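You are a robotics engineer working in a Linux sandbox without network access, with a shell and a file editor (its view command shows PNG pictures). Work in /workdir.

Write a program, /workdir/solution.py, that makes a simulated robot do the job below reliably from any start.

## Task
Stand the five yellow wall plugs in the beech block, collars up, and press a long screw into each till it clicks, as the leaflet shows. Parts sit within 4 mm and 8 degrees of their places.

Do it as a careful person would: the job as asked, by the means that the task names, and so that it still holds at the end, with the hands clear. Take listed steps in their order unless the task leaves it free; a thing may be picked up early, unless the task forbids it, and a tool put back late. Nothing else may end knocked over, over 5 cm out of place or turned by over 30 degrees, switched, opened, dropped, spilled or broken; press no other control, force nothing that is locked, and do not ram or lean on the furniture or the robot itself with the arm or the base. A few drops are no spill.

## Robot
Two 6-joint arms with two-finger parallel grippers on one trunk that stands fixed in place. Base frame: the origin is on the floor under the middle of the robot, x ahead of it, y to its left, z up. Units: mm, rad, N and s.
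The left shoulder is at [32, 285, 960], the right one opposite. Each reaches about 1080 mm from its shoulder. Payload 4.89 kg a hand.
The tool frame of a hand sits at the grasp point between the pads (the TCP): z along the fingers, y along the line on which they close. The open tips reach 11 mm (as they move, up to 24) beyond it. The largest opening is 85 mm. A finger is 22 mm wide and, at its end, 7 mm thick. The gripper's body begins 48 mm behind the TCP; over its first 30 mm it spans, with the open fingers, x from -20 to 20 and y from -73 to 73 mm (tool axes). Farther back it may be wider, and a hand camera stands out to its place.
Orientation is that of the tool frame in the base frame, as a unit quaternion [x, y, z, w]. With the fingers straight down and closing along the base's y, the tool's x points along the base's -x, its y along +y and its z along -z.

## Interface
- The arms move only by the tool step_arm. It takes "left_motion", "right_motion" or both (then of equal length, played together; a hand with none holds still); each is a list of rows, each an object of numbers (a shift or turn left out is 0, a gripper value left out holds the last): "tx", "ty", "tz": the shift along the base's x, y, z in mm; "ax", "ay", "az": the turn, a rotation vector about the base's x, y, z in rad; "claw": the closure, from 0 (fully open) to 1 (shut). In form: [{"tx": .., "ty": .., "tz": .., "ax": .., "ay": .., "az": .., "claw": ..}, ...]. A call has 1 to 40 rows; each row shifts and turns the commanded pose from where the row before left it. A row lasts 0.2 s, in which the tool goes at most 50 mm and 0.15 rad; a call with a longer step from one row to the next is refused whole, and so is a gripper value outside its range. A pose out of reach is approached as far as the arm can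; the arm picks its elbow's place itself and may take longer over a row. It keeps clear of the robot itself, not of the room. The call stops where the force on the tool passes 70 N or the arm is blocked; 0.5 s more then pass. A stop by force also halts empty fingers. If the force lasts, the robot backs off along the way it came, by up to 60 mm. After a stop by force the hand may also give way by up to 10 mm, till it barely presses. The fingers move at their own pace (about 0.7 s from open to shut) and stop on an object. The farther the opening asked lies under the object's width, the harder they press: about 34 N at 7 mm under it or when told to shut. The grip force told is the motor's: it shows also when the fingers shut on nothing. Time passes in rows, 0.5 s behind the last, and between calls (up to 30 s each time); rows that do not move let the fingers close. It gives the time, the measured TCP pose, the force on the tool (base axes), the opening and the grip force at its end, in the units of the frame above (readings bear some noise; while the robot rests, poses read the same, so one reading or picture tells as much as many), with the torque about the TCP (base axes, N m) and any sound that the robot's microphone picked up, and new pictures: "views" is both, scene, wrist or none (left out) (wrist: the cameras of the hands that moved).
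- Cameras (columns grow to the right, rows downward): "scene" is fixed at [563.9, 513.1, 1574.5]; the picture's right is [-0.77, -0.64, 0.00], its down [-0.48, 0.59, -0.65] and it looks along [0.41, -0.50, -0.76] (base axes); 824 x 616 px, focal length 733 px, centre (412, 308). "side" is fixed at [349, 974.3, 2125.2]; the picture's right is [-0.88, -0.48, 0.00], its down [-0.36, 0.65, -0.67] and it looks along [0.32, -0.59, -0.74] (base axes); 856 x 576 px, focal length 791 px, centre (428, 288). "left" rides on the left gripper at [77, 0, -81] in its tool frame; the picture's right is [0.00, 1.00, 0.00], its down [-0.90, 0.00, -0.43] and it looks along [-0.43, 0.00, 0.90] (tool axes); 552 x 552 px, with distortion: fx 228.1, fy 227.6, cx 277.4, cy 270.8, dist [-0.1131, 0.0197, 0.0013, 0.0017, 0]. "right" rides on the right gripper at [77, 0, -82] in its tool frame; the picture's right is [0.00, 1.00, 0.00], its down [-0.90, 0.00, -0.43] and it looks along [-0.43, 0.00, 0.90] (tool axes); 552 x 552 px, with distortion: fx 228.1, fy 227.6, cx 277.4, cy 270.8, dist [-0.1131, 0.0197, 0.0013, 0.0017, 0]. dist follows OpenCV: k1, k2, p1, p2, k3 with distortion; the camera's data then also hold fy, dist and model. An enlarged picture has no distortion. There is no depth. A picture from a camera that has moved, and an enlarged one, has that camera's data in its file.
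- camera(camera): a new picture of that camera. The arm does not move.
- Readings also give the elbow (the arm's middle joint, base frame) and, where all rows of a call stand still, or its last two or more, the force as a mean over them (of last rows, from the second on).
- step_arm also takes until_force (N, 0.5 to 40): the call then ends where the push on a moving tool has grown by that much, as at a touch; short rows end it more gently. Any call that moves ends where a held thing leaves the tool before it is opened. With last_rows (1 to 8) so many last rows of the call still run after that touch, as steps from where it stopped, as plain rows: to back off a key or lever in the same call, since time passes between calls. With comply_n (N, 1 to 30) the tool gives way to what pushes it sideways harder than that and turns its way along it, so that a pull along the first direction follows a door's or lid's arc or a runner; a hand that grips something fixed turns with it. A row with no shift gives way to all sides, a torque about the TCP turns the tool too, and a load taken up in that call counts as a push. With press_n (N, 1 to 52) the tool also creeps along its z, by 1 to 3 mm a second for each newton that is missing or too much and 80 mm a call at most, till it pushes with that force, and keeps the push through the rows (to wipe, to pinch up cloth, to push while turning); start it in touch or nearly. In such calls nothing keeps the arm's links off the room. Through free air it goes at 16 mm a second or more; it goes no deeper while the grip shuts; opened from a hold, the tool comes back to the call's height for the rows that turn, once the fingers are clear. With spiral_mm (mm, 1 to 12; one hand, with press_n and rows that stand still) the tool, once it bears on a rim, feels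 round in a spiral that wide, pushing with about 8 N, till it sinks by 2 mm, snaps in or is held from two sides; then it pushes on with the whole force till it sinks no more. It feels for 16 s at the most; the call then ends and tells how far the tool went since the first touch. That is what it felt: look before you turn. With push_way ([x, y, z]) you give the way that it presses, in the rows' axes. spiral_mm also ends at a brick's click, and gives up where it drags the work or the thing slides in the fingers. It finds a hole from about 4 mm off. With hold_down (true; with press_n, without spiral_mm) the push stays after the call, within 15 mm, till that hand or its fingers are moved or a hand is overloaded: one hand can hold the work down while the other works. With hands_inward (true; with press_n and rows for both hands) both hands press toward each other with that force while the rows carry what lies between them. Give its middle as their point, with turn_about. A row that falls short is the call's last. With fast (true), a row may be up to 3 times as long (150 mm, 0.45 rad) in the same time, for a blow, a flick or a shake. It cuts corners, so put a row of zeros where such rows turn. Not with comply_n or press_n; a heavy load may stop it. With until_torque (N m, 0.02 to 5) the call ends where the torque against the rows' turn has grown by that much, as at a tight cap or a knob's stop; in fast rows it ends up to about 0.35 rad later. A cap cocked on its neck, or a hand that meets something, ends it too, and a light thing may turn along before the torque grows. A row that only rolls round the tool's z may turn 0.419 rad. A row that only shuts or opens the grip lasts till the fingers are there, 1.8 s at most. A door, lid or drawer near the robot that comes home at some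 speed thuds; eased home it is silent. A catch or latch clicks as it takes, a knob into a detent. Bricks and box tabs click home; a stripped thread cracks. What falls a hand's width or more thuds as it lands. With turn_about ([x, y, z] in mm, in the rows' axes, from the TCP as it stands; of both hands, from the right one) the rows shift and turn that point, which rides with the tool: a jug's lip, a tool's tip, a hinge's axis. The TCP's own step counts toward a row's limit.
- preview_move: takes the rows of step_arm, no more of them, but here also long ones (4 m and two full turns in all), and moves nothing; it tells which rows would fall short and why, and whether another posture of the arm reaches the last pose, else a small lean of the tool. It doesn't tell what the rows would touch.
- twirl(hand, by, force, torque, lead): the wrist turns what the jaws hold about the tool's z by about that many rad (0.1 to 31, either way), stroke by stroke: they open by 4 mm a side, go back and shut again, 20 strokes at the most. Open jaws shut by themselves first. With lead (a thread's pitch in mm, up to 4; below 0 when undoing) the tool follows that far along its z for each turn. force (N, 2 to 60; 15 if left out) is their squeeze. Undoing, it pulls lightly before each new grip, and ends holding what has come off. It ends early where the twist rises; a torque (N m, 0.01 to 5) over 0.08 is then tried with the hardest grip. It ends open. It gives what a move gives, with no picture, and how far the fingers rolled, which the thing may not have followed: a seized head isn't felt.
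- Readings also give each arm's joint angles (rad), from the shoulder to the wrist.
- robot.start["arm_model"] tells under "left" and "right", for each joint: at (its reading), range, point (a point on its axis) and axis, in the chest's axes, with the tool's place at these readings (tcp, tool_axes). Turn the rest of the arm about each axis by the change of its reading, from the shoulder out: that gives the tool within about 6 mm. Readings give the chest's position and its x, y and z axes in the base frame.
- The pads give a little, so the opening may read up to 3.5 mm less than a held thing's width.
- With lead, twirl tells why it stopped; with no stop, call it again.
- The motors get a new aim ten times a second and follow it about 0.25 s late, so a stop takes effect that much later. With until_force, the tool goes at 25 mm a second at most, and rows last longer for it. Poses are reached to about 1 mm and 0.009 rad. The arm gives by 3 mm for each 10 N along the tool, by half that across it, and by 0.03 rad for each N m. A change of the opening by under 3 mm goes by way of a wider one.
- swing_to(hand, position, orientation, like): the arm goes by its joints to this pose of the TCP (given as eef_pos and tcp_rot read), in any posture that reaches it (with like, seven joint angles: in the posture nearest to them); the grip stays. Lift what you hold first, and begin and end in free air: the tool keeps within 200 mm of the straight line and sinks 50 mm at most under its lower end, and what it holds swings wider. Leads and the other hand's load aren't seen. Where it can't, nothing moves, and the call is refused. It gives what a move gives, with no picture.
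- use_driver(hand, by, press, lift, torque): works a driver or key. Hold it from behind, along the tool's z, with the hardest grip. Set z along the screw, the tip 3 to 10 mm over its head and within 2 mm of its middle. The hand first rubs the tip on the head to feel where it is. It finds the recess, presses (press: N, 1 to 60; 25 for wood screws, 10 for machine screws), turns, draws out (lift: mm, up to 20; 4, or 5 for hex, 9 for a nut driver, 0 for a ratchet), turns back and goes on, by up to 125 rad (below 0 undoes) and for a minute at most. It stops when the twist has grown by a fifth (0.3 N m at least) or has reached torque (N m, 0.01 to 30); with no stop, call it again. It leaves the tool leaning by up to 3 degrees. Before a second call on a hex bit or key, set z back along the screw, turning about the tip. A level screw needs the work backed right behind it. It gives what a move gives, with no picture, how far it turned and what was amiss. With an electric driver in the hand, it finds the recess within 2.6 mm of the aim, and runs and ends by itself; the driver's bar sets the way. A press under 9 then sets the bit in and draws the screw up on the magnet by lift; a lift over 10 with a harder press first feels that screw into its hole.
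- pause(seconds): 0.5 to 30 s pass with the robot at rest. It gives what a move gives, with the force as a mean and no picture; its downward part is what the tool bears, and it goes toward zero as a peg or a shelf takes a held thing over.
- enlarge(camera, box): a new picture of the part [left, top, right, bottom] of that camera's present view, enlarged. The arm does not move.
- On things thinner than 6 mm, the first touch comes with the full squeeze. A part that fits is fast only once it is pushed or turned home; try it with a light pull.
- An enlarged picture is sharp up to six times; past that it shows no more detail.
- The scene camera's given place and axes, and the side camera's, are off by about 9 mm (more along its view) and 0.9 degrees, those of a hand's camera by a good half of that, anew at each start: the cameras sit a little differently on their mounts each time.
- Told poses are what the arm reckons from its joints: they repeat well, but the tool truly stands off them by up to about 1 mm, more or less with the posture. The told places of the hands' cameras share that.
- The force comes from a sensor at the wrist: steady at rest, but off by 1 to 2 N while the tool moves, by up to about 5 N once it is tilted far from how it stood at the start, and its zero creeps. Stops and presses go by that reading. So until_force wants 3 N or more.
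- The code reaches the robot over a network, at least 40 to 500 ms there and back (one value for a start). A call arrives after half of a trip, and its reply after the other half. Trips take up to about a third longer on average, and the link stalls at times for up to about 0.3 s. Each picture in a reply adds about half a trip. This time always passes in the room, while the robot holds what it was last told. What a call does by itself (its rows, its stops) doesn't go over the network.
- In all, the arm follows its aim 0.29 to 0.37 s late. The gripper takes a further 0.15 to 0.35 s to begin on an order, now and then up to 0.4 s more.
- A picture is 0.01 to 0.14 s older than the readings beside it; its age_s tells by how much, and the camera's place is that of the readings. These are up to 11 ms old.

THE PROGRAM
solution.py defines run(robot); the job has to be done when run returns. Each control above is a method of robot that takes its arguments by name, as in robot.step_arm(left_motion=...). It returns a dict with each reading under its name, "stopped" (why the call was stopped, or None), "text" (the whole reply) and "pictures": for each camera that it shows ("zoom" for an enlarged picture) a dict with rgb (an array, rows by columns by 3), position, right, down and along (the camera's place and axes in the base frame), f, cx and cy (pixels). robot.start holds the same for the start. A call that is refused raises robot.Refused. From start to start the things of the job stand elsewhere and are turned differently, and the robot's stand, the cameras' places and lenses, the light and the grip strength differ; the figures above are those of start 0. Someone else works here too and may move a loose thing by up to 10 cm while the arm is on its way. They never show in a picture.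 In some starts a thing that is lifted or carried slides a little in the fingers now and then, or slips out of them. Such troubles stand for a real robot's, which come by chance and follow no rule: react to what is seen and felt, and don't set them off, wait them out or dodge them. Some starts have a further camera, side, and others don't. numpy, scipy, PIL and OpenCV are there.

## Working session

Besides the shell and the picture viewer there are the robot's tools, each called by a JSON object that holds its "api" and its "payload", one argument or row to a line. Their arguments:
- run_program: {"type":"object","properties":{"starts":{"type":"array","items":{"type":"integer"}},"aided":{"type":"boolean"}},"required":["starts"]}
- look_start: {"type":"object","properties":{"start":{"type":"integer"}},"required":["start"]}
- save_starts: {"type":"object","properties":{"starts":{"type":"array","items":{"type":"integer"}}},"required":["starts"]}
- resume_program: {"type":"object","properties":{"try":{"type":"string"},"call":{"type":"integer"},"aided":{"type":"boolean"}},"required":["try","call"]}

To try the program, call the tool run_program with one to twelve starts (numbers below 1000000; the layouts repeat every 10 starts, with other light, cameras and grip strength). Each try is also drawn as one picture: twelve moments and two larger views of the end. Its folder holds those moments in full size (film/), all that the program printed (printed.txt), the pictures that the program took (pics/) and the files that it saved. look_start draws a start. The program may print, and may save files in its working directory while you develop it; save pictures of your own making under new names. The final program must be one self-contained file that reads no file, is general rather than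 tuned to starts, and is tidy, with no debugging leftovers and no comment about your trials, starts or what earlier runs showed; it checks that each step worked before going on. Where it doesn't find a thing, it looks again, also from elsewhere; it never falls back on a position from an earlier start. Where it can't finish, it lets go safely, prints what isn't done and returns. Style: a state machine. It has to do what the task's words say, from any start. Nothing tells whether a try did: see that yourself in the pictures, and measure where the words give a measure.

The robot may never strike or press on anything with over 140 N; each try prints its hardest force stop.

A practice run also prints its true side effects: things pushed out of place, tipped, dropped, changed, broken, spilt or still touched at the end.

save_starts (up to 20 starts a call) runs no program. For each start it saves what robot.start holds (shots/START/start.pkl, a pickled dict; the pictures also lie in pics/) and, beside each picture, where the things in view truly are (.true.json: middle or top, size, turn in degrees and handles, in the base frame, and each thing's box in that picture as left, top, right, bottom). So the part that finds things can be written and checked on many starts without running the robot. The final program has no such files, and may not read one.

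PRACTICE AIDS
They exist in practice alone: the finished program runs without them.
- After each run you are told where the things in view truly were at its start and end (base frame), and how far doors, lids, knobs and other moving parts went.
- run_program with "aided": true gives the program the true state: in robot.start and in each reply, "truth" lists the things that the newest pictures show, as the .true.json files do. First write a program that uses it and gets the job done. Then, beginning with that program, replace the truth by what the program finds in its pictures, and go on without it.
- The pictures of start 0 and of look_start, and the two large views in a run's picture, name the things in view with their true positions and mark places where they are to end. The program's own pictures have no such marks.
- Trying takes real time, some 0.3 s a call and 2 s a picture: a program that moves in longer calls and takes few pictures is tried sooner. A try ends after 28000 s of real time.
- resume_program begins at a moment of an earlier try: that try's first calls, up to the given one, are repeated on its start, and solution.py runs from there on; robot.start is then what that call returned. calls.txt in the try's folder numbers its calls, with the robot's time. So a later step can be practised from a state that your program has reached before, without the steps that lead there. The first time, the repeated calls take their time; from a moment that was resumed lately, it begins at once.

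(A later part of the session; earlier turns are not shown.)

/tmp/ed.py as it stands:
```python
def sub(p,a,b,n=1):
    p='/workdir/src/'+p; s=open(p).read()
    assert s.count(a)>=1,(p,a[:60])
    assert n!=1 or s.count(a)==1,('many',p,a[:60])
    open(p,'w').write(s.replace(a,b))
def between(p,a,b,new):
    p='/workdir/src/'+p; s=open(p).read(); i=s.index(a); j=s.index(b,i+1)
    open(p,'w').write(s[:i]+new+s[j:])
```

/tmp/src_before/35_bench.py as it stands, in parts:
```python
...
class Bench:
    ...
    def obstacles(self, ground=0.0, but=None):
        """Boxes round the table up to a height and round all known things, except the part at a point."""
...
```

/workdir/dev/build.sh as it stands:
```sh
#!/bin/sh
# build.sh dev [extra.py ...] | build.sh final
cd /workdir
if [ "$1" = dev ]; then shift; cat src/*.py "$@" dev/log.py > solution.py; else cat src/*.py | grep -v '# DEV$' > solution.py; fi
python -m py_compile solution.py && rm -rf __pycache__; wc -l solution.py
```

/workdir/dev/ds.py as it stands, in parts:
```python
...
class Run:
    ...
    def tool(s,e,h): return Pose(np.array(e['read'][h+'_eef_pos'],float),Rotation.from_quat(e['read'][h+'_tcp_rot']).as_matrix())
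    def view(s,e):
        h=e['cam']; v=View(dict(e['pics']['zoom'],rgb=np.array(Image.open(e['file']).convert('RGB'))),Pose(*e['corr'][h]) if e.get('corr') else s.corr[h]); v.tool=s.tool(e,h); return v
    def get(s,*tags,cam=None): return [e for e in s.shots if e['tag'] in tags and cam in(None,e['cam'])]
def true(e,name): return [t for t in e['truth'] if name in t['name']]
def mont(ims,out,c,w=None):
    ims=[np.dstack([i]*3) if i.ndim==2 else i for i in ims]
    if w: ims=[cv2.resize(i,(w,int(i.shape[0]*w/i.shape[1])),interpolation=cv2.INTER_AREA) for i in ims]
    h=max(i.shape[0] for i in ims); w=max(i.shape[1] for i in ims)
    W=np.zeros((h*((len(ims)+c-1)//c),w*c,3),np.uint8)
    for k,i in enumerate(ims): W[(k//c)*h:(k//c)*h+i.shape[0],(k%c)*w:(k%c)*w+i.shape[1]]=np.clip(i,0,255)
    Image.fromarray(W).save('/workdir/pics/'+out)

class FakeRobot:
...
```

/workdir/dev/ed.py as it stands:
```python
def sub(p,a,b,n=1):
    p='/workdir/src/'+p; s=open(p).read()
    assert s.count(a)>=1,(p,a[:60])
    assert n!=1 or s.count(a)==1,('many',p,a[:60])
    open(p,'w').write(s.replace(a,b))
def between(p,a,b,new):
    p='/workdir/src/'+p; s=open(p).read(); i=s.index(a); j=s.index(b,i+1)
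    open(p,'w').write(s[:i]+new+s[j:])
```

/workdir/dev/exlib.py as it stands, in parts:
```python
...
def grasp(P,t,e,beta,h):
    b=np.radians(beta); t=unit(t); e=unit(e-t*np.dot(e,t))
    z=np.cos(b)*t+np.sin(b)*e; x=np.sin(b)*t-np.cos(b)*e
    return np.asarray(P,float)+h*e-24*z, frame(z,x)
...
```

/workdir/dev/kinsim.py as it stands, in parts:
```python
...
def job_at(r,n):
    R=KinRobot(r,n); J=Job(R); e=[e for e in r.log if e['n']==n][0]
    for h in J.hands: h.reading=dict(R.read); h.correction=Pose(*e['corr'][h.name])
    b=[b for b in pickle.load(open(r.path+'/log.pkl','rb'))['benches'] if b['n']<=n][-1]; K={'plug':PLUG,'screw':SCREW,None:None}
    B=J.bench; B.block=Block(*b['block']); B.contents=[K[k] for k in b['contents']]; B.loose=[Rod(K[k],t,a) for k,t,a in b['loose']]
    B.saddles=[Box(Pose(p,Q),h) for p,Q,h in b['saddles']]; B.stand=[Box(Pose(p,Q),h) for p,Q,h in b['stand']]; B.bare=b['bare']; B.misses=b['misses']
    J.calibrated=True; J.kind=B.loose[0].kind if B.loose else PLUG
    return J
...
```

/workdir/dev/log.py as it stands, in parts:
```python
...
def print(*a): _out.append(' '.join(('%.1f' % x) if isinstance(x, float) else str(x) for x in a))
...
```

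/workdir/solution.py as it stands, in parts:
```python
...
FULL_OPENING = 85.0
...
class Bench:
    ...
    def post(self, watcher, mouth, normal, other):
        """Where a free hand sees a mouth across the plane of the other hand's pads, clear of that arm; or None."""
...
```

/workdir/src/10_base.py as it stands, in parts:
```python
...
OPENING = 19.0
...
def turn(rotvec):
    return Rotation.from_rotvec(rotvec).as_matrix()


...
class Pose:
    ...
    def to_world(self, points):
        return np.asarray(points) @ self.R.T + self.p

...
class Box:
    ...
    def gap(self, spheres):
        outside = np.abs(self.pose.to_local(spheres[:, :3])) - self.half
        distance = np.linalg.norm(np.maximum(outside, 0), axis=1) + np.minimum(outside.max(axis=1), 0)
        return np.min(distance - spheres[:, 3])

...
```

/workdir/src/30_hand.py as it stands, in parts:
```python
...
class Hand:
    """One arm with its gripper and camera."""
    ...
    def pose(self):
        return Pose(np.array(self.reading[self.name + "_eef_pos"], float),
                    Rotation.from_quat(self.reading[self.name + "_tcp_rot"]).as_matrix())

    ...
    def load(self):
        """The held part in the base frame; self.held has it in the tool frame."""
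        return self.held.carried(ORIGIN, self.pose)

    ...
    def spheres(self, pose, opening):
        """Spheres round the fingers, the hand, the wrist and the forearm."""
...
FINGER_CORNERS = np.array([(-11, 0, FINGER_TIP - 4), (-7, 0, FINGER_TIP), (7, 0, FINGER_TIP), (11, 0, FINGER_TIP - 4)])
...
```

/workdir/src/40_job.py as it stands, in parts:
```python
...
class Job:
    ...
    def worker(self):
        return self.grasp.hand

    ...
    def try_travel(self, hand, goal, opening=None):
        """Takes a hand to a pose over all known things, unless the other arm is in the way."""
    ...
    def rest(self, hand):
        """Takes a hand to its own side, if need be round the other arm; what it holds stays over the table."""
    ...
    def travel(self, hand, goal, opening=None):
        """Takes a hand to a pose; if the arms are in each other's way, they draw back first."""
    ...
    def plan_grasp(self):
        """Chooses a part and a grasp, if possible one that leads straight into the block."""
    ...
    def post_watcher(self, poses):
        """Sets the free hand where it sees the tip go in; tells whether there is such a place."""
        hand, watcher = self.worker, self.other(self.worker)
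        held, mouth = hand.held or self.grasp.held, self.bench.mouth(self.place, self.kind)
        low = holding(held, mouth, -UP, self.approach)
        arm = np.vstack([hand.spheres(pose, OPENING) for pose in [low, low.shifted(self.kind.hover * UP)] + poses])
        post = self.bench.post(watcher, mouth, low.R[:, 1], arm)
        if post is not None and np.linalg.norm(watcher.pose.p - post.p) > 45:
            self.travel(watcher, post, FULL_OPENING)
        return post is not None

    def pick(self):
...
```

{"api": "run_program", "payload": {
  "starts": [0,1,4,5,6,7,8,9],
  "aided": true
}}

```text
start 0: the program ran to its end; ended at 1039 s after 398 calls; force stops 0; side effects: none; picture: runs/018_start0/film.png
truly, at the start (base frame, mm): beech plug block middle [803.0, 31.0, 769.0], turned 140.0 degrees; yellow wall plug middle [870.0, 268.0, 759.0], turned -4.0 degrees; yellow wall plug middle [908.0, 266.0, 759.0], turned -4.0 degrees; yellow wall plug middle [946.0, 264.0, 759.0], turned -4.0 degrees; yellow wall plug middle [984.0, 263.0, 759.0], turned -4.0 degrees; yellow wall plug middle [1022.0, 261.0, 759.0], turned -4.0 degrees; long frame screw middle [929.0, -187.0, 793.0], turned -97.0 degrees; long frame screw middle [924.0, -225.0, 793.0], turned -74.0 degrees; long frame screw middle [921.0, -264.0, 793.0], turned -51.0 degrees; long frame screw middle [916.0, -304.0, 793.0], turned -28.0 degrees; long frame screw middle [910.0, -344.0, 793.0], turned -5.0 degrees
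truly, at the end (base frame, mm): beech plug block middle [722.0, 24.0, 769.0], turned 141.0 degrees; yellow wall plug middle [645.0, 88.0, 796.0], turned -113.0 degrees; yellow wall plug middle [800.0, -38.0, 796.0], turned -6.0 degrees; yellow wall plug middle [761.0, -7.0, 796.0], turned -16.0 degrees; yellow wall plug middle [722.0, 24.0, 796.0], turned -24.0 degrees; yellow wall plug middle [683.0, 56.0, 796.0], turned -29.0 degrees; long frame screw middle [683.0, 56.0, 854.0], turned -99.0 degrees; long frame screw middle [722.0, 24.0, 854.0], turned -65.0 degrees; long frame screw middle [761.0, -7.0, 854.0], turned -42.0 degrees; long frame screw middle [800.0, -38.0, 854.0], turned -8.0 degrees; long frame screw middle [645.0, 87.0, 854.0], turned 84.0 degrees
Setback: the block's top was not felt | Setback: forced drop | Setback: the plug needs a new grip | Setback: forced drop | Setback: the screw needs a new grip | Done: five plugs stand in the block, each with its screw pressed home.

start 1: the program ran to its end; ended at 936 s after 334 calls; force stops 0; side effects: none; picture: runs/018_start1/film.png
truly, at the start (base frame, mm): beech plug block middle [815.0, 102.0, 769.0], turned -145.0 degrees; yellow wall plug middle [869.0, 360.0, 759.0], turned -1.0 degrees; yellow wall plug middle [907.0, 360.0, 759.0], turned -1.0 degrees; yellow wall plug middle [945.0, 360.0, 759.0], turned -1.0 degrees; yellow wall plug middle [983.0, 360.0, 759.0], turned -1.0 degrees; yellow wall plug middle [1021.0, 360.0, 759.0], turned -1.0 degrees; long frame screw middle [894.0, -98.0, 793.0], turned -97.0 degrees; long frame screw middle [888.0, -136.0, 793.0], turned -74.0 degrees; long frame screw middle [885.0, -175.0, 793.0], turned -51.0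 degrees; long frame screw middle [880.0, -215.0, 793.0], turned -28.0 degrees; long frame screw middle [873.0, -255.0, 793.0], turned -5.0 degrees
truly, at the end (base frame, mm): beech plug block middle [815.0, 102.0, 769.0], turned -145.0 degrees; yellow wall plug middle [733.0, 45.0, 796.0], turned 177.0 degrees; yellow wall plug middle [896.0, 160.0, 796.0], turned 1.0 degrees; yellow wall plug middle [855.0, 131.0, 796.0], turned -1.0 degrees; yellow wall plug middle [815.0, 102.0, 796.0], turned -14.0 degrees; yellow wall plug middle [774.0, 74.0, 796.0], turned -28.0 degrees; long frame screw middle [774.0, 73.0, 854.0], turned -84.0 degrees; long frame screw middle [815.0, 102.0, 854.0], turned -104.0 degrees; long frame screw middle [855.0, 131.0, 854.0], turned -36.0 degrees; long frame screw middle [896.0, 160.0, 854.0], turned -11.0 degrees; long frame screw middle [733.0, 44.0, 854.0], turned -145.0 degrees
Setback: forced drop | Setback: the plug needs a new grip | Setback: forced drop | Done: five plugs stand in the block, each with its screw pressed home.

start 4: the program ran to its end; ended at 973 s after 359 calls; force stops 0; side effects: none; picture: runs/018_start4/film.png
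truly, at the start (base frame, mm): beech plug block middle [890.0, 67.0, 769.0], turned 151.0 degrees; yellow wall plug middle [869.0, 310.0, 759.0], turned -1.0 degrees; yellow wall plug middle [907.0, 310.0, 759.0], turned -1.0 degrees; yellow wall plug middle [945.0, 310.0, 759.0], turned -1.0 degrees; yellow wall plug middle [983.0, 310.0, 759.0], turned -1.0 degrees; yellow wall plug middle [1021.0, 310.0, 759.0], turned -1.0 degrees; long frame screw middle [849.0, -137.0, 793.0], turned -75.0 degrees; long frame screw middle [858.0, -175.0, 793.0], turned -52.0 degrees; long frame screw middle [870.0, -212.0, 793.0], turned -29.0 degrees; long frame screw middle [881.0, -251.0, 793.0], turned -6.0 degrees; long frame screw middle [889.0, -290.0, 793.0], turned 17.0 degrees; brown screw stand middle [870.0, -213.0, 758.0], turned -75.0 degrees; blue shorts middle [982.0, -459.0, 772.0], its own corners (two of the hem, then the upper outer ends) [[946.0, -498.0, 741.0], [1062.0, -472.0, 741.0], [1016.0, -424.0, 744.0], [984.0, -401.0, 741.0]], the middle of its top edge [1011.0, -355.0, 760.0], 23% lying open
truly, at the end (base frame, mm): beech plug block middle [890.0, 67.0, 769.0], turned 151.0 degrees; yellow wall plug middle [847.0, 92.0, 796.0], turned 73.0 degrees; yellow wall plug middle [803.0, 116.0, 796.0], turned -23.0 degrees; yellow wall plug middle [978.0, 19.0, 796.0], turned -56.0 degrees; yellow wall plug middle [934.0, 43.0, 796.0], turned -15.0 degrees; yellow wall plug middle [891.0, 68.0, 796.0], turned -11.0 degrees; long frame screw middle [847.0, 92.0, 854.0], turned -66.0 degrees; long frame screw middle [891.0, 67.0, 854.0], turned -49.0 degrees; long frame screw middle [934.0, 43.0, 854.0], turned -26.0 degrees; long frame screw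 middle [978.0, 19.0, 854.0], turned 1.0 degrees; long frame screw middle [1100.0, -116.0, 746.0], turned 77.0 degrees
Setback: forced drop | Setback: the plug needs a new grip | Setback: forced drop | Setback: no screw is within reach | Not done: 0 of the plugs and 1 of the screws are not in place.

start 5: the program ran to its end; ended at 1062 s after 354 calls; force stops 0; side effects: none; picture: runs/018_start5/film.png
truly, at the start (base frame, mm): beech plug block middle [858.0, 62.0, 769.0], turned 163.0 degrees; yellow wall plug middle [879.0, 293.0, 759.0], turned -2.0 degrees; yellow wall plug middle [917.0, 292.0, 759.0], turned -2.0 degrees; yellow wall plug middle [955.0, 292.0, 759.0], turned -2.0 degrees; yellow wall plug middle [993.0, 291.0, 759.0], turned -2.0 degrees; yellow wall plug middle [1031.0, 291.0, 759.0], turned -2.0 degrees; long frame screw middle [917.0, -179.0, 793.0], turned -86.0 degrees; long frame screw middle [919.0, -218.0, 793.0], turned -63.0 degrees; long frame screw middle [924.0, -257.0, 793.0], turned -40.0 degrees; long frame screw middle [927.0, -297.0, 793.0], turned -17.0 degrees; long frame screw middle [928.0, -337.0, 793.0], turned 6.0 degrees
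truly, at the end (base frame, mm): beech plug block middle [840.0, 118.0, 769.0], turned 162.0 degrees; yellow wall plug middle [792.0, 134.0, 796.0], turned 46.0 degrees; yellow wall plug middle [744.0, 149.0, 796.0], turned 23.0 degrees; yellow wall plug middle [935.0, 88.0, 796.0], turned -41.0 degrees; yellow wall plug middle [887.0, 103.0, 796.0], turned 0.0 degrees; yellow wall plug middle [840.0, 118.0, 796.0], turned -3.0 degrees; long frame screw middle [792.0, 134.0, 854.0], turned -71.0 degrees; long frame screw middle [840.0, 118.0, 854.0], turned -43.0 degrees; long frame screw middle [887.0, 103.0, 854.0], turned -23.0 degrees; long frame screw middle [935.0, 87.0, 854.0], turned 3.0 degrees; long frame screw middle [1086.0, -234.0, 781.0], turned 143.0 degrees
Setback: the block's top was not felt | Setback: forced drop | Setback: the plug needs a new grip | Setback: forced drop | Setback: no screw is within reach | Not done: 0 of the plugs and 1 of the screws are not in place.

start 6: the program ran to its end; ended at 1100 s after 374 calls; force stops 0; side effects: none; picture: runs/018_start6/film.png
truly, at the start (base frame, mm): beech plug block middle [839.0, 93.0, 769.0], turned -47.0 degrees; yellow wall plug middle [867.0, 363.0, 759.0], turned -5.0 degrees; yellow wall plug middle [905.0, 360.0, 759.0], turned -5.0 degrees; yellow wall plug middle [942.0, 358.0, 759.0], turned -5.0 degrees; yellow wall plug middle [980.0, 355.0, 759.0], turned -5.0 degrees; yellow wall plug middle [1018.0, 353.0, 759.0], turned -5.0 degrees; long frame screw middle [907.0, -79.0, 793.0], turned -99.0 degrees; long frame screw middle [900.0, -117.0, 793.0], turned -76.0 degrees; long frame screw middle [896.0, -156.0, 793.0], turned -53.0 degrees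; long frame screw middle [890.0, -196.0, 793.0], turned -30.0 degrees; long frame screw middle [881.0, -235.0, 793.0], turned -7.0 degrees; brown screw stand middle [895.0, -157.0, 758.0], turned -99.0 degrees
truly, at the end (base frame, mm): beech plug block middle [839.0, 93.0, 769.0], turned -47.0 degrees; yellow wall plug middle [771.0, 166.0, 796.0], turned -68.0 degrees; yellow wall plug middle [908.0, 19.0, 796.0], turned -10.0 degrees; yellow wall plug middle [874.0, 56.0, 796.0], turned -4.0 degrees; yellow wall plug middle [839.0, 93.0, 796.0], turned 0.0 degrees; yellow wall plug middle [806.0, 129.0, 796.0], turned -24.0 degrees; long frame screw middle [805.0, 129.0, 854.0], turned -116.0 degrees; long frame screw middle [839.0, 93.0, 854.0], turned -136.0 degrees; long frame screw middle [873.0, 56.0, 854.0], turned -125.0 degrees; long frame screw middle [908.0, 19.0, 854.0], turned -11.0 degrees; long frame screw middle [771.0, 166.0, 854.0], turned 102.0 degrees
Setback: forced drop | Setback: the plug needs a new grip | Setback: forced drop | Setback: the screw needs a new grip | Done: five plugs stand in the block, each with its screw pressed home.

start 7: the program ran to its end; ended at 1004 s after 319 calls; force stops 0; side effects: none; picture: runs/018_start7/film.png
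truly, at the start (base frame, mm): beech plug block middle [807.0, -38.0, 769.0], turned 168.0 degrees; yellow wall plug middle [877.0, 272.0, 759.0], turned -1.0 degrees; yellow wall plug middle [915.0, 272.0, 759.0], turned -1.0 degrees; yellow wall plug middle [953.0, 272.0, 759.0], turned -1.0 degrees; yellow wall plug middle [991.0, 272.0, 759.0], turned -1.0 degrees; yellow wall plug middle [1029.0, 271.0, 759.0], turned -1.0 degrees; long frame screw middle [906.0, -189.0, 793.0], turned -96.0 degrees; long frame screw middle [902.0, -227.0, 793.0], turned -73.0 degrees; long frame screw middle [900.0, -266.0, 793.0], turned -50.0 degrees; long frame screw middle [896.0, -306.0, 793.0], turned -27.0 degrees; long frame screw middle [890.0, -346.0, 793.0], turned -4.0 degrees; brown screw stand middle [899.0, -267.0, 758.0], turned -96.0 degrees; blue shorts middle [982.0, -509.0, 772.0], its own corners (two of the hem, then the upper outer ends) [[946.0, -548.0, 741.0], [1062.0, -522.0, 741.0], [1016.0, -474.0, 744.0], [984.0, -451.0, 741.0]], the middle of its top edge [1011.0, -405.0, 760.0], 23% lying open
truly, at the end (base frame, mm): beech plug block middle [807.0, -38.0, 769.0], turned 168.0 degrees; yellow wall plug middle [968.0, -10.0, 746.0], turned 80.0 degrees; yellow wall plug middle [906.0, -59.0, 796.0], turned -29.0 degrees; yellow wall plug middle [857.0, -48.0, 796.0], turned -33.0 degrees; yellow wall plug middle [808.0, -38.0, 796.0], turned -41.0 degrees; yellow wall plug middle [759.0, -28.0, 796.0], turned -34.0 degrees; long frame screw middle [907.0, -186.0, 792.0], turned -96.0 degrees; long frame screw middle [760.0, -29.0, 854.0], turned -52.0 degrees; long frame screw middle [807.0, -38.0, 854.0], turned -32.0 degrees; long frame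 screw middle [857.0, -48.0, 854.0], turned -4.0 degrees; long frame screw middle [905.0, -59.0, 854.0], turned 15.0 degrees
Setback: forced drop | Setback: the fingers did not get the plug | Setback: the fingers did not get the plug | Setback: no plug is within reach | Not done: 1 of the plugs and 1 of the screws are not in place.

start 8: the program ran to its end; ended at 1088 s after 390 calls; force stops 0; side effects: none; picture: runs/018_start8/film.png
truly, at the start (base frame, mm): beech plug block middle [863.0, 61.0, 769.0], turned 176.0 degrees; yellow wall plug middle [866.0, 285.0, 759.0], turned 2.0 degrees; yellow wall plug middle [904.0, 287.0, 759.0], turned 2.0 degrees; yellow wall plug middle [942.0, 289.0, 759.0], turned 2.0 degrees; yellow wall plug middle [980.0, 291.0, 759.0], turned 2.0 degrees; yellow wall plug middle [1018.0, 293.0, 759.0], turned 2.0 degrees; long frame screw middle [907.0, -177.0, 793.0], turned -83.0 degrees; long frame screw middle [911.0, -216.0, 793.0], turned -60.0 degrees; long frame screw middle [917.0, -254.0, 793.0], turned -37.0 degrees; long frame screw middle [922.0, -294.0, 793.0], turned -14.0 degrees; long frame screw middle [925.0, -334.0, 793.0], turned 9.0 degrees; brown screw stand middle [917.0, -255.0, 758.0], turned -83.0 degrees
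truly, at the end (base frame, mm): beech plug block middle [863.0, 61.0, 769.0], turned 176.0 degrees; yellow wall plug middle [763.0, 68.0, 796.0], turned -73.0 degrees; yellow wall plug middle [963.0, 55.0, 796.0], turned -15.0 degrees; yellow wall plug middle [912.0, 58.0, 796.0], turned -24.0 degrees; yellow wall plug middle [863.0, 61.0, 796.0], turned -31.0 degrees; yellow wall plug middle [813.0, 64.0, 796.0], turned -30.0 degrees; long frame screw middle [813.0, 64.0, 854.0], turned -67.0 degrees; long frame screw middle [863.0, 61.0, 854.0], turned -36.0 degrees; long frame screw middle [912.0, 58.0, 854.0], turned -28.0 degrees; long frame screw middle [963.0, 55.0, 854.0], turned 3.0 degrees; long frame screw middle [763.0, 68.0, 854.0], turned 102.0 degrees
Setback: forced drop | Setback: the plug needs a new grip | Setback: forced drop | Setback: the screw needs a new grip | Setback: the screw left the fingers | Done: five plugs stand in the block, each with its screw pressed home.

start 9: the program ran to its end; ended at 1057 s after 401 calls; force stops 0; side effects: none; picture: runs/018_start9/film.png
truly, at the start (base frame, mm): beech plug block middle [890.0, 81.0, 769.0], turned -6.0 degrees; yellow wall plug middle [869.0, 310.0, 759.0], turned -1.0 degrees; yellow wall plug middle [907.0, 310.0, 759.0], turned -1.0 degrees; yellow wall plug middle [945.0, 310.0, 759.0], turned -1.0 degrees; yellow wall plug middle [983.0, 310.0, 759.0], turned -1.0 degrees; yellow wall plug middle [1021.0, 310.0, 759.0], turned -1.0 degrees; long frame screw middle [846.0, -135.0, 793.0], turned -91.0 degrees; long frame screw middle [844.0, -174.0, 793.0], turned -68.0 degrees; long frame screw middle [846.0, -213.0, 793.0], turned -45.0 degrees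; long frame screw middle [845.0, -253.0, 793.0], turned -22.0 degrees; long frame screw middle [843.0, -293.0, 793.0], turned 1.0 degrees; brown screw stand middle [845.0, -214.0, 758.0], turned -91.0 degrees
truly, at the end (base frame, mm): beech plug block middle [890.0, 81.0, 769.0], turned -6.0 degrees; yellow wall plug middle [791.0, 93.0, 796.0], turned -60.0 degrees; yellow wall plug middle [990.0, 70.0, 796.0], turned -19.0 degrees; yellow wall plug middle [940.0, 76.0, 796.0], turned -16.0 degrees; yellow wall plug middle [890.0, 81.0, 796.0], turned -43.0 degrees; yellow wall plug middle [841.0, 87.0, 796.0], turned -23.0 degrees; long frame screw middle [841.0, 87.0, 854.0], turned -76.0 degrees; long frame screw middle [890.0, 81.0, 854.0], turned -48.0 degrees; long frame screw middle [940.0, 76.0, 854.0], turned -23.0 degrees; long frame screw middle [990.0, 70.0, 854.0], turned -1.0 degrees; long frame screw middle [791.0, 93.0, 854.0], turned 63.0 degrees
Setback: forced drop | Setback: the plug needs a new grip | Setback: forced drop | Setback: the screw needs a new grip | Setback: the screw needs a new grip | Done: five plugs stand in the block, each with its screw pressed home.
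```

```bash
cd /workdir; cat > /tmp/a.py <<'E'
exec(open('/workdir/dev/ds.py').read())
for nm in ('018_start0','018_start5','014_start27'):
    r=Run('/workdir/runs/'+nm); H=Hand(FakeRobot(r),'left')
    for i,e in enumerate(r.log):
        if 24<=e['n']<=31:
            if e['name']=='enlarge' and e['truth']: print(nm,e['n'],'block',[t['centre'] for t in true(e,'block')])
            if 'left_motion' in e['kw'] and 26<=e['n']<=29:
                P=r.tool(r.log[i-1],'left'); low=1e9
                for w in e['kw']['left_motion']:
                    P=Pose(P.p+[w.get(k,0) for k in('tx','ty','tz')],turn([w.get(k,0) for k in('ax','ay','az')])@P.R); S=H.spheres(P,2); low=min(low,np.min(S[:,2]-S[:,3]))
                print(nm,e['n'],'lowest %.0f'%low,'stop',e['stopped'],e['read']['left_wrist_force'],e['kw'].get('until_force'))
E
python /tmp/a.py | cut -c1-120; grep -v "align\|verify\|sunk\|heard=snap\|  block\|lying\|RECOVER" runs/018_start7/out.txt | sed -n '12,28p' | cut -c1-140
```

```text
018_start0 25 block [[803.0, 31.0, 769.0]]
018_start0 26 lowest 843 stop None [0.4, -0.5, 0.2] None
018_start0 27 lowest 808 stop None [0.1, -0.1, 0.5] 4
018_start0 28 lowest 786 stop None [0.6, 0.2, 0.6] 4
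018_start0 29 lowest 806 stop None [0.1, 0.4, -0.3] None
018_start0 31 block [[722.0, 24.0, 769.0]]
018_start5 25 block [[858.0, 62.0, 769.0]]
018_start5 26 lowest 844 stop None [0.2, 0.3, 0.0] None
018_start5 27 lowest 809 stop None [-0.4, 0.5, 0.6] 4
018_start5 28 lowest 787 stop None [0.1, 0.8, 0.3] 4
018_start5 29 lowest 806 stop None [0.1, -0.2, 0.1] None
018_start5 31 block [[840.0, 118.0, 769.0]]
014_start27 26 lowest 841 stop None [0.6, 0.0, -0.1] None
014_start27 27 lowest 806 stop None [0.3, -0.2, 0.7] 4
014_start27 28 lowest 785 stop None [0.5, -0.2, 0.3] 4
014_start27 29 lowest 803 stop None [-0.4, -0.3, 0.0] None
  parts [915.2 271.8 759.3][ 0 10  0] [953.4 271.8 759.3][ 0 10  0] [991.9 271.9 759.3][ 0 10  0] [1029.8  271.9  759.3][ 0 10  0]
PICK n=59 t=203.2
PICK n=77 t=258.2
PICK n=94 t=300.1
PICK n=112 t=344.0
FIND_PARTS n=129 t=385.0
  parts [968.  -11.2 745.6][-10   2   0]
PICK n=149 t=456.6
   [154] heard=None stop=stopped in row 5 (left hand): the force on the tool changed 
Setback: the fingers did not get the plug
FIND_PARTS n=157 t=491.1
  parts [968.2 -11.2 745.6][-10   2   0]
PICK n=176 t=557.7
   [181] heard=None stop=stopped in row 5 (left hand): the force on the tool changed 
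Setback: the fingers did not get the plug
FIND_PARTS n=184 t=593.3
Setback: no plug is within reach
```

```bash
cd /workdir; cat > /tmp/a.py <<'E'
exec(open('/workdir/dev/kinsim.py').read())
r=Run('/workdir/runs/018_start7')
for e in r.log:
    if e['n'] in (153,154,155,156,180,181,182,183):
        P=r.tool(e,'left'); print(e['n'],P.p,P.R[:,2],P.R[:,1],e['read']['left_grip_width'],e['read']['left_wrist_force'],P.to_world(FINGER_CORNERS)[:,2].min().round(1))
for n in (149,176):
    J=job_at(r,n); print(J.plan_grasp(),J.direct,J.grasp.pose.p,J.grasp.pose.R[:,2]); 
    S=J.worker.spheres(J.grasp.pose,OPENING); print([round(b.gap(S),1) for b in J.bench.obstacles(ground=-10,but=J.grasp.rod.middle)[:7]])
e=r.get('pick'); e=[x for x in e if 149<x['n']<184]
mont([r.view(x).rgb for x in e],'a.png',2,400)
E
python /tmp/a.py; grep -A1 "no plug is" runs/018_start7/out.txt | cut -c1-150
```

```text
153 [957.5  -2.8 774.3] [ 0.31 -0.19 -0.93] [ 0.19  0.97 -0.14] 19.5 [-0.6, -2.0, -1.7] 749.6
154 [958.5  -2.9 770.8] [ 0.31 -0.2  -0.93] [ 0.19  0.97 -0.14] 19.5 [-0.5, -1.6, -1.5] 746.1
155 [957.9  -3.  772.2] [ 0.31 -0.2  -0.93] [ 0.19  0.97 -0.14] 19.2 [-0.1, -1.0, -2.2] 747.5
156 [957.9  -3.  772.3] [ 0.31 -0.2  -0.93] [ 0.19  0.97 -0.14] 19.2 [-0.3, -1.0, -2.0] 747.6
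180 [957.8  -3.7 773.4] [ 0.31 -0.19 -0.93] [ 0.19  0.97 -0.14] 18.9 [0.1, -2.4, -2.0] 748.7
181 [959.1  -3.8 772.1] [ 0.31 -0.2  -0.93] [ 0.19  0.97 -0.14] 18.3 [1.1, -0.6, -1.5] 747.4
182 [958.1  -3.9 773. ] [ 0.31 -0.2  -0.93] [ 0.19  0.97 -0.14] 18.3 [1.0, -0.4, -2.4] 748.3
183 [958.3  -4.4 773.6] [ 0.31 -0.2  -0.93] [ 0.19  0.97 -0.14] 20.1 [-0.5, -1.9, -1.0] 748.9
True False [960.58  -6.76 766.19] [ 0.31 -0.2  -0.93]
[np.float64(9.2), np.float64(-1.7), np.float64(8.1), np.float64(149.9), np.float64(131.0), np.float64(158.9), np.float64(140.9)]
True False [960.7   -6.71 766.19] [ 0.31 -0.2  -0.93]
[np.float64(9.2), np.float64(-1.6), np.float64(8.2), np.float64(149.9), np.float64(131.0), np.float64(158.9), np.float64(140.9)]
Setback: no plug is within reach
  parts [968.5 -11.1 745. ][-10   2   0]
```

View /workdir/pics/a.png

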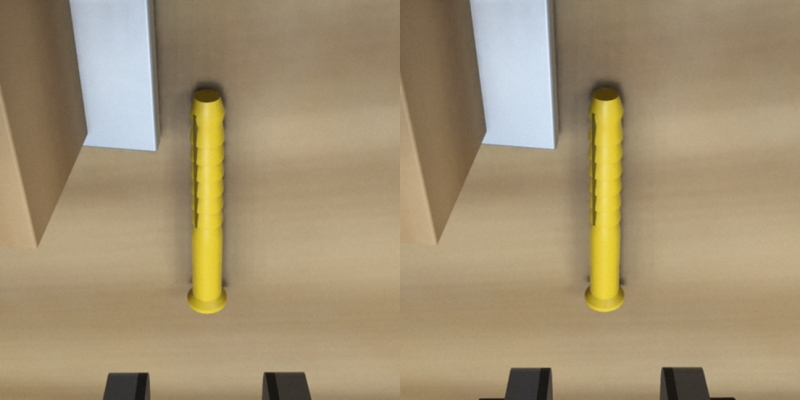

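```bash
cd /workdir; cat > /tmp/a.py <<'E'
import pickle,glob,collections,numpy as np
c=collections.Counter()
for p in sorted(glob.glob('/workdir/runs/01[4568]_*/log.pkl')):
    L=pickle.load(open(p,'rb'))['log']; i=0
    while i<len(L):
        j=i
        while j<len(L) and L[j]['tag']==L[i]['tag']: j+=1
        if L[i]['tag'] in('pick','align'):
            s=''.join(('e'+e['cam'][0]+' ') if e['name']=='enlarge' else ('L' if 'left_motion' in e['kw'] else 'R') for e in L[i:j])
            import re
            s=re.sub(r'(.)\1+',r'\1',s.split('e')[0]+'|'+(s.split('e')[1][0] if 'e' in s else ''))
            c[L[i]['tag'],s]+=1
        i=j
for k,v in sorted(c.items()): print(k,v)
E
python /tmp/a.py
```

```text
('align', 'L|l') 4
('align', 'R|r') 6
('align', '|l') 160
('align', '|r') 179
('pick', 'LR|l') 180
('pick', 'L|l') 95
('pick', 'RL|r') 162
('pick', 'R|r') 28
```

```bash
cd /workdir; cat > /tmp/e.py <<'E'
exec(open('/workdir/dev/ed.py').read())
sub('40_job.py','''        if post is not None and np.linalg.norm(watcher.pose.p - post.p) > 45:
            self.travel(watcher, post, FULL_OPENING)
        return post is not None
''','''        if post is None:
            return False
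        if np.linalg.norm(watcher.pose.p - post.p) < 45 or self.try_travel(watcher, post, FULL_OPENING):
            return True
        self.rest(watcher)
        return self.try_travel(watcher, post, FULL_OPENING)
''')
sub('40_job.py','''"""Sets the free hand where it sees the tip go in; tells whether there is such a place."""''','''"""Sets the free hand where it sees the tip go in; tells whether it got to such a place."""''')
E
python /tmp/e.py; dev/build.sh final; diff dev/final_017.py solution.py; awk 'length > 120' solution.py; echo "--- prints/comments/io"; grep -n "print(\|open(\|truth\|pickle\|import " solution.py; grep -n "#" solution.py; grep -n -i "trial\|earlier\|start [0-9]\|debug" solution.py; cp solution.py dev/final_019.py
```

```text
1530 solution.py
1364c1364
<         """Sets the free hand where it sees the tip go in; tells whether there is such a place."""
---
>         """Sets the free hand where it sees the tip go in; tells whether it got to such a place."""
1370,1372c1370,1375
<         if post is not None and np.linalg.norm(watcher.pose.p - post.p) > 45:
<             self.travel(watcher, post, FULL_OPENING)
<         return post is not None
---
>         if post is None:
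>             return False
>         if np.linalg.norm(watcher.pose.p - post.p) < 45 or self.try_travel(watcher, post, FULL_OPENING):
>             return True
>         self.rest(watcher)
>         return self.try_travel(watcher, post, FULL_OPENING)
--- prints/comments/io
2:import itertools
3:from dataclasses import dataclass
4:from enum import Enum, auto
6:import cv2
7:import numpy as np
8:from scipy import ndimage
9:from scipy.optimize import least_squares
10:from scipy.spatial.transform import Rotation
1134:        print(f"Setback: {what}")
1521:            print(f"The hands could not be cleared: {trouble}")
1524:            print("Done: five plugs stand in the block, each with its screw pressed home.")
1526:            print(f"Not done: {5 - plugs} of the plugs and {5 - screws} of the screws are not in place.")
14:# Sizes of the gripper, mm.
19:# Sizes of the things, mm; heights are over the table.
33:# The bench stands in a corner: the arms keep to the left of this y.
36:# Paths pass over everything within this distance of a thing, as someone may have moved it.
39:# The first look assumes a table of usual height; its true height is then measured.
42:# The job is given up after so many setbacks, or so many states in all.
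482:    grip: float  # from the tip to where the fingers hold it
483:    hover: float  # how high the tip is brought over the mouth that takes it
484:    sink: float  # how deep the tip is taken into that mouth
485:    profile: tuple  # the radius by the distance from the tip, leaving out a point too thin to see
865:# The corners of a finger's end, in the tool frame, without their place along y.
1138:    # Moves and looks
1220:    # States
```

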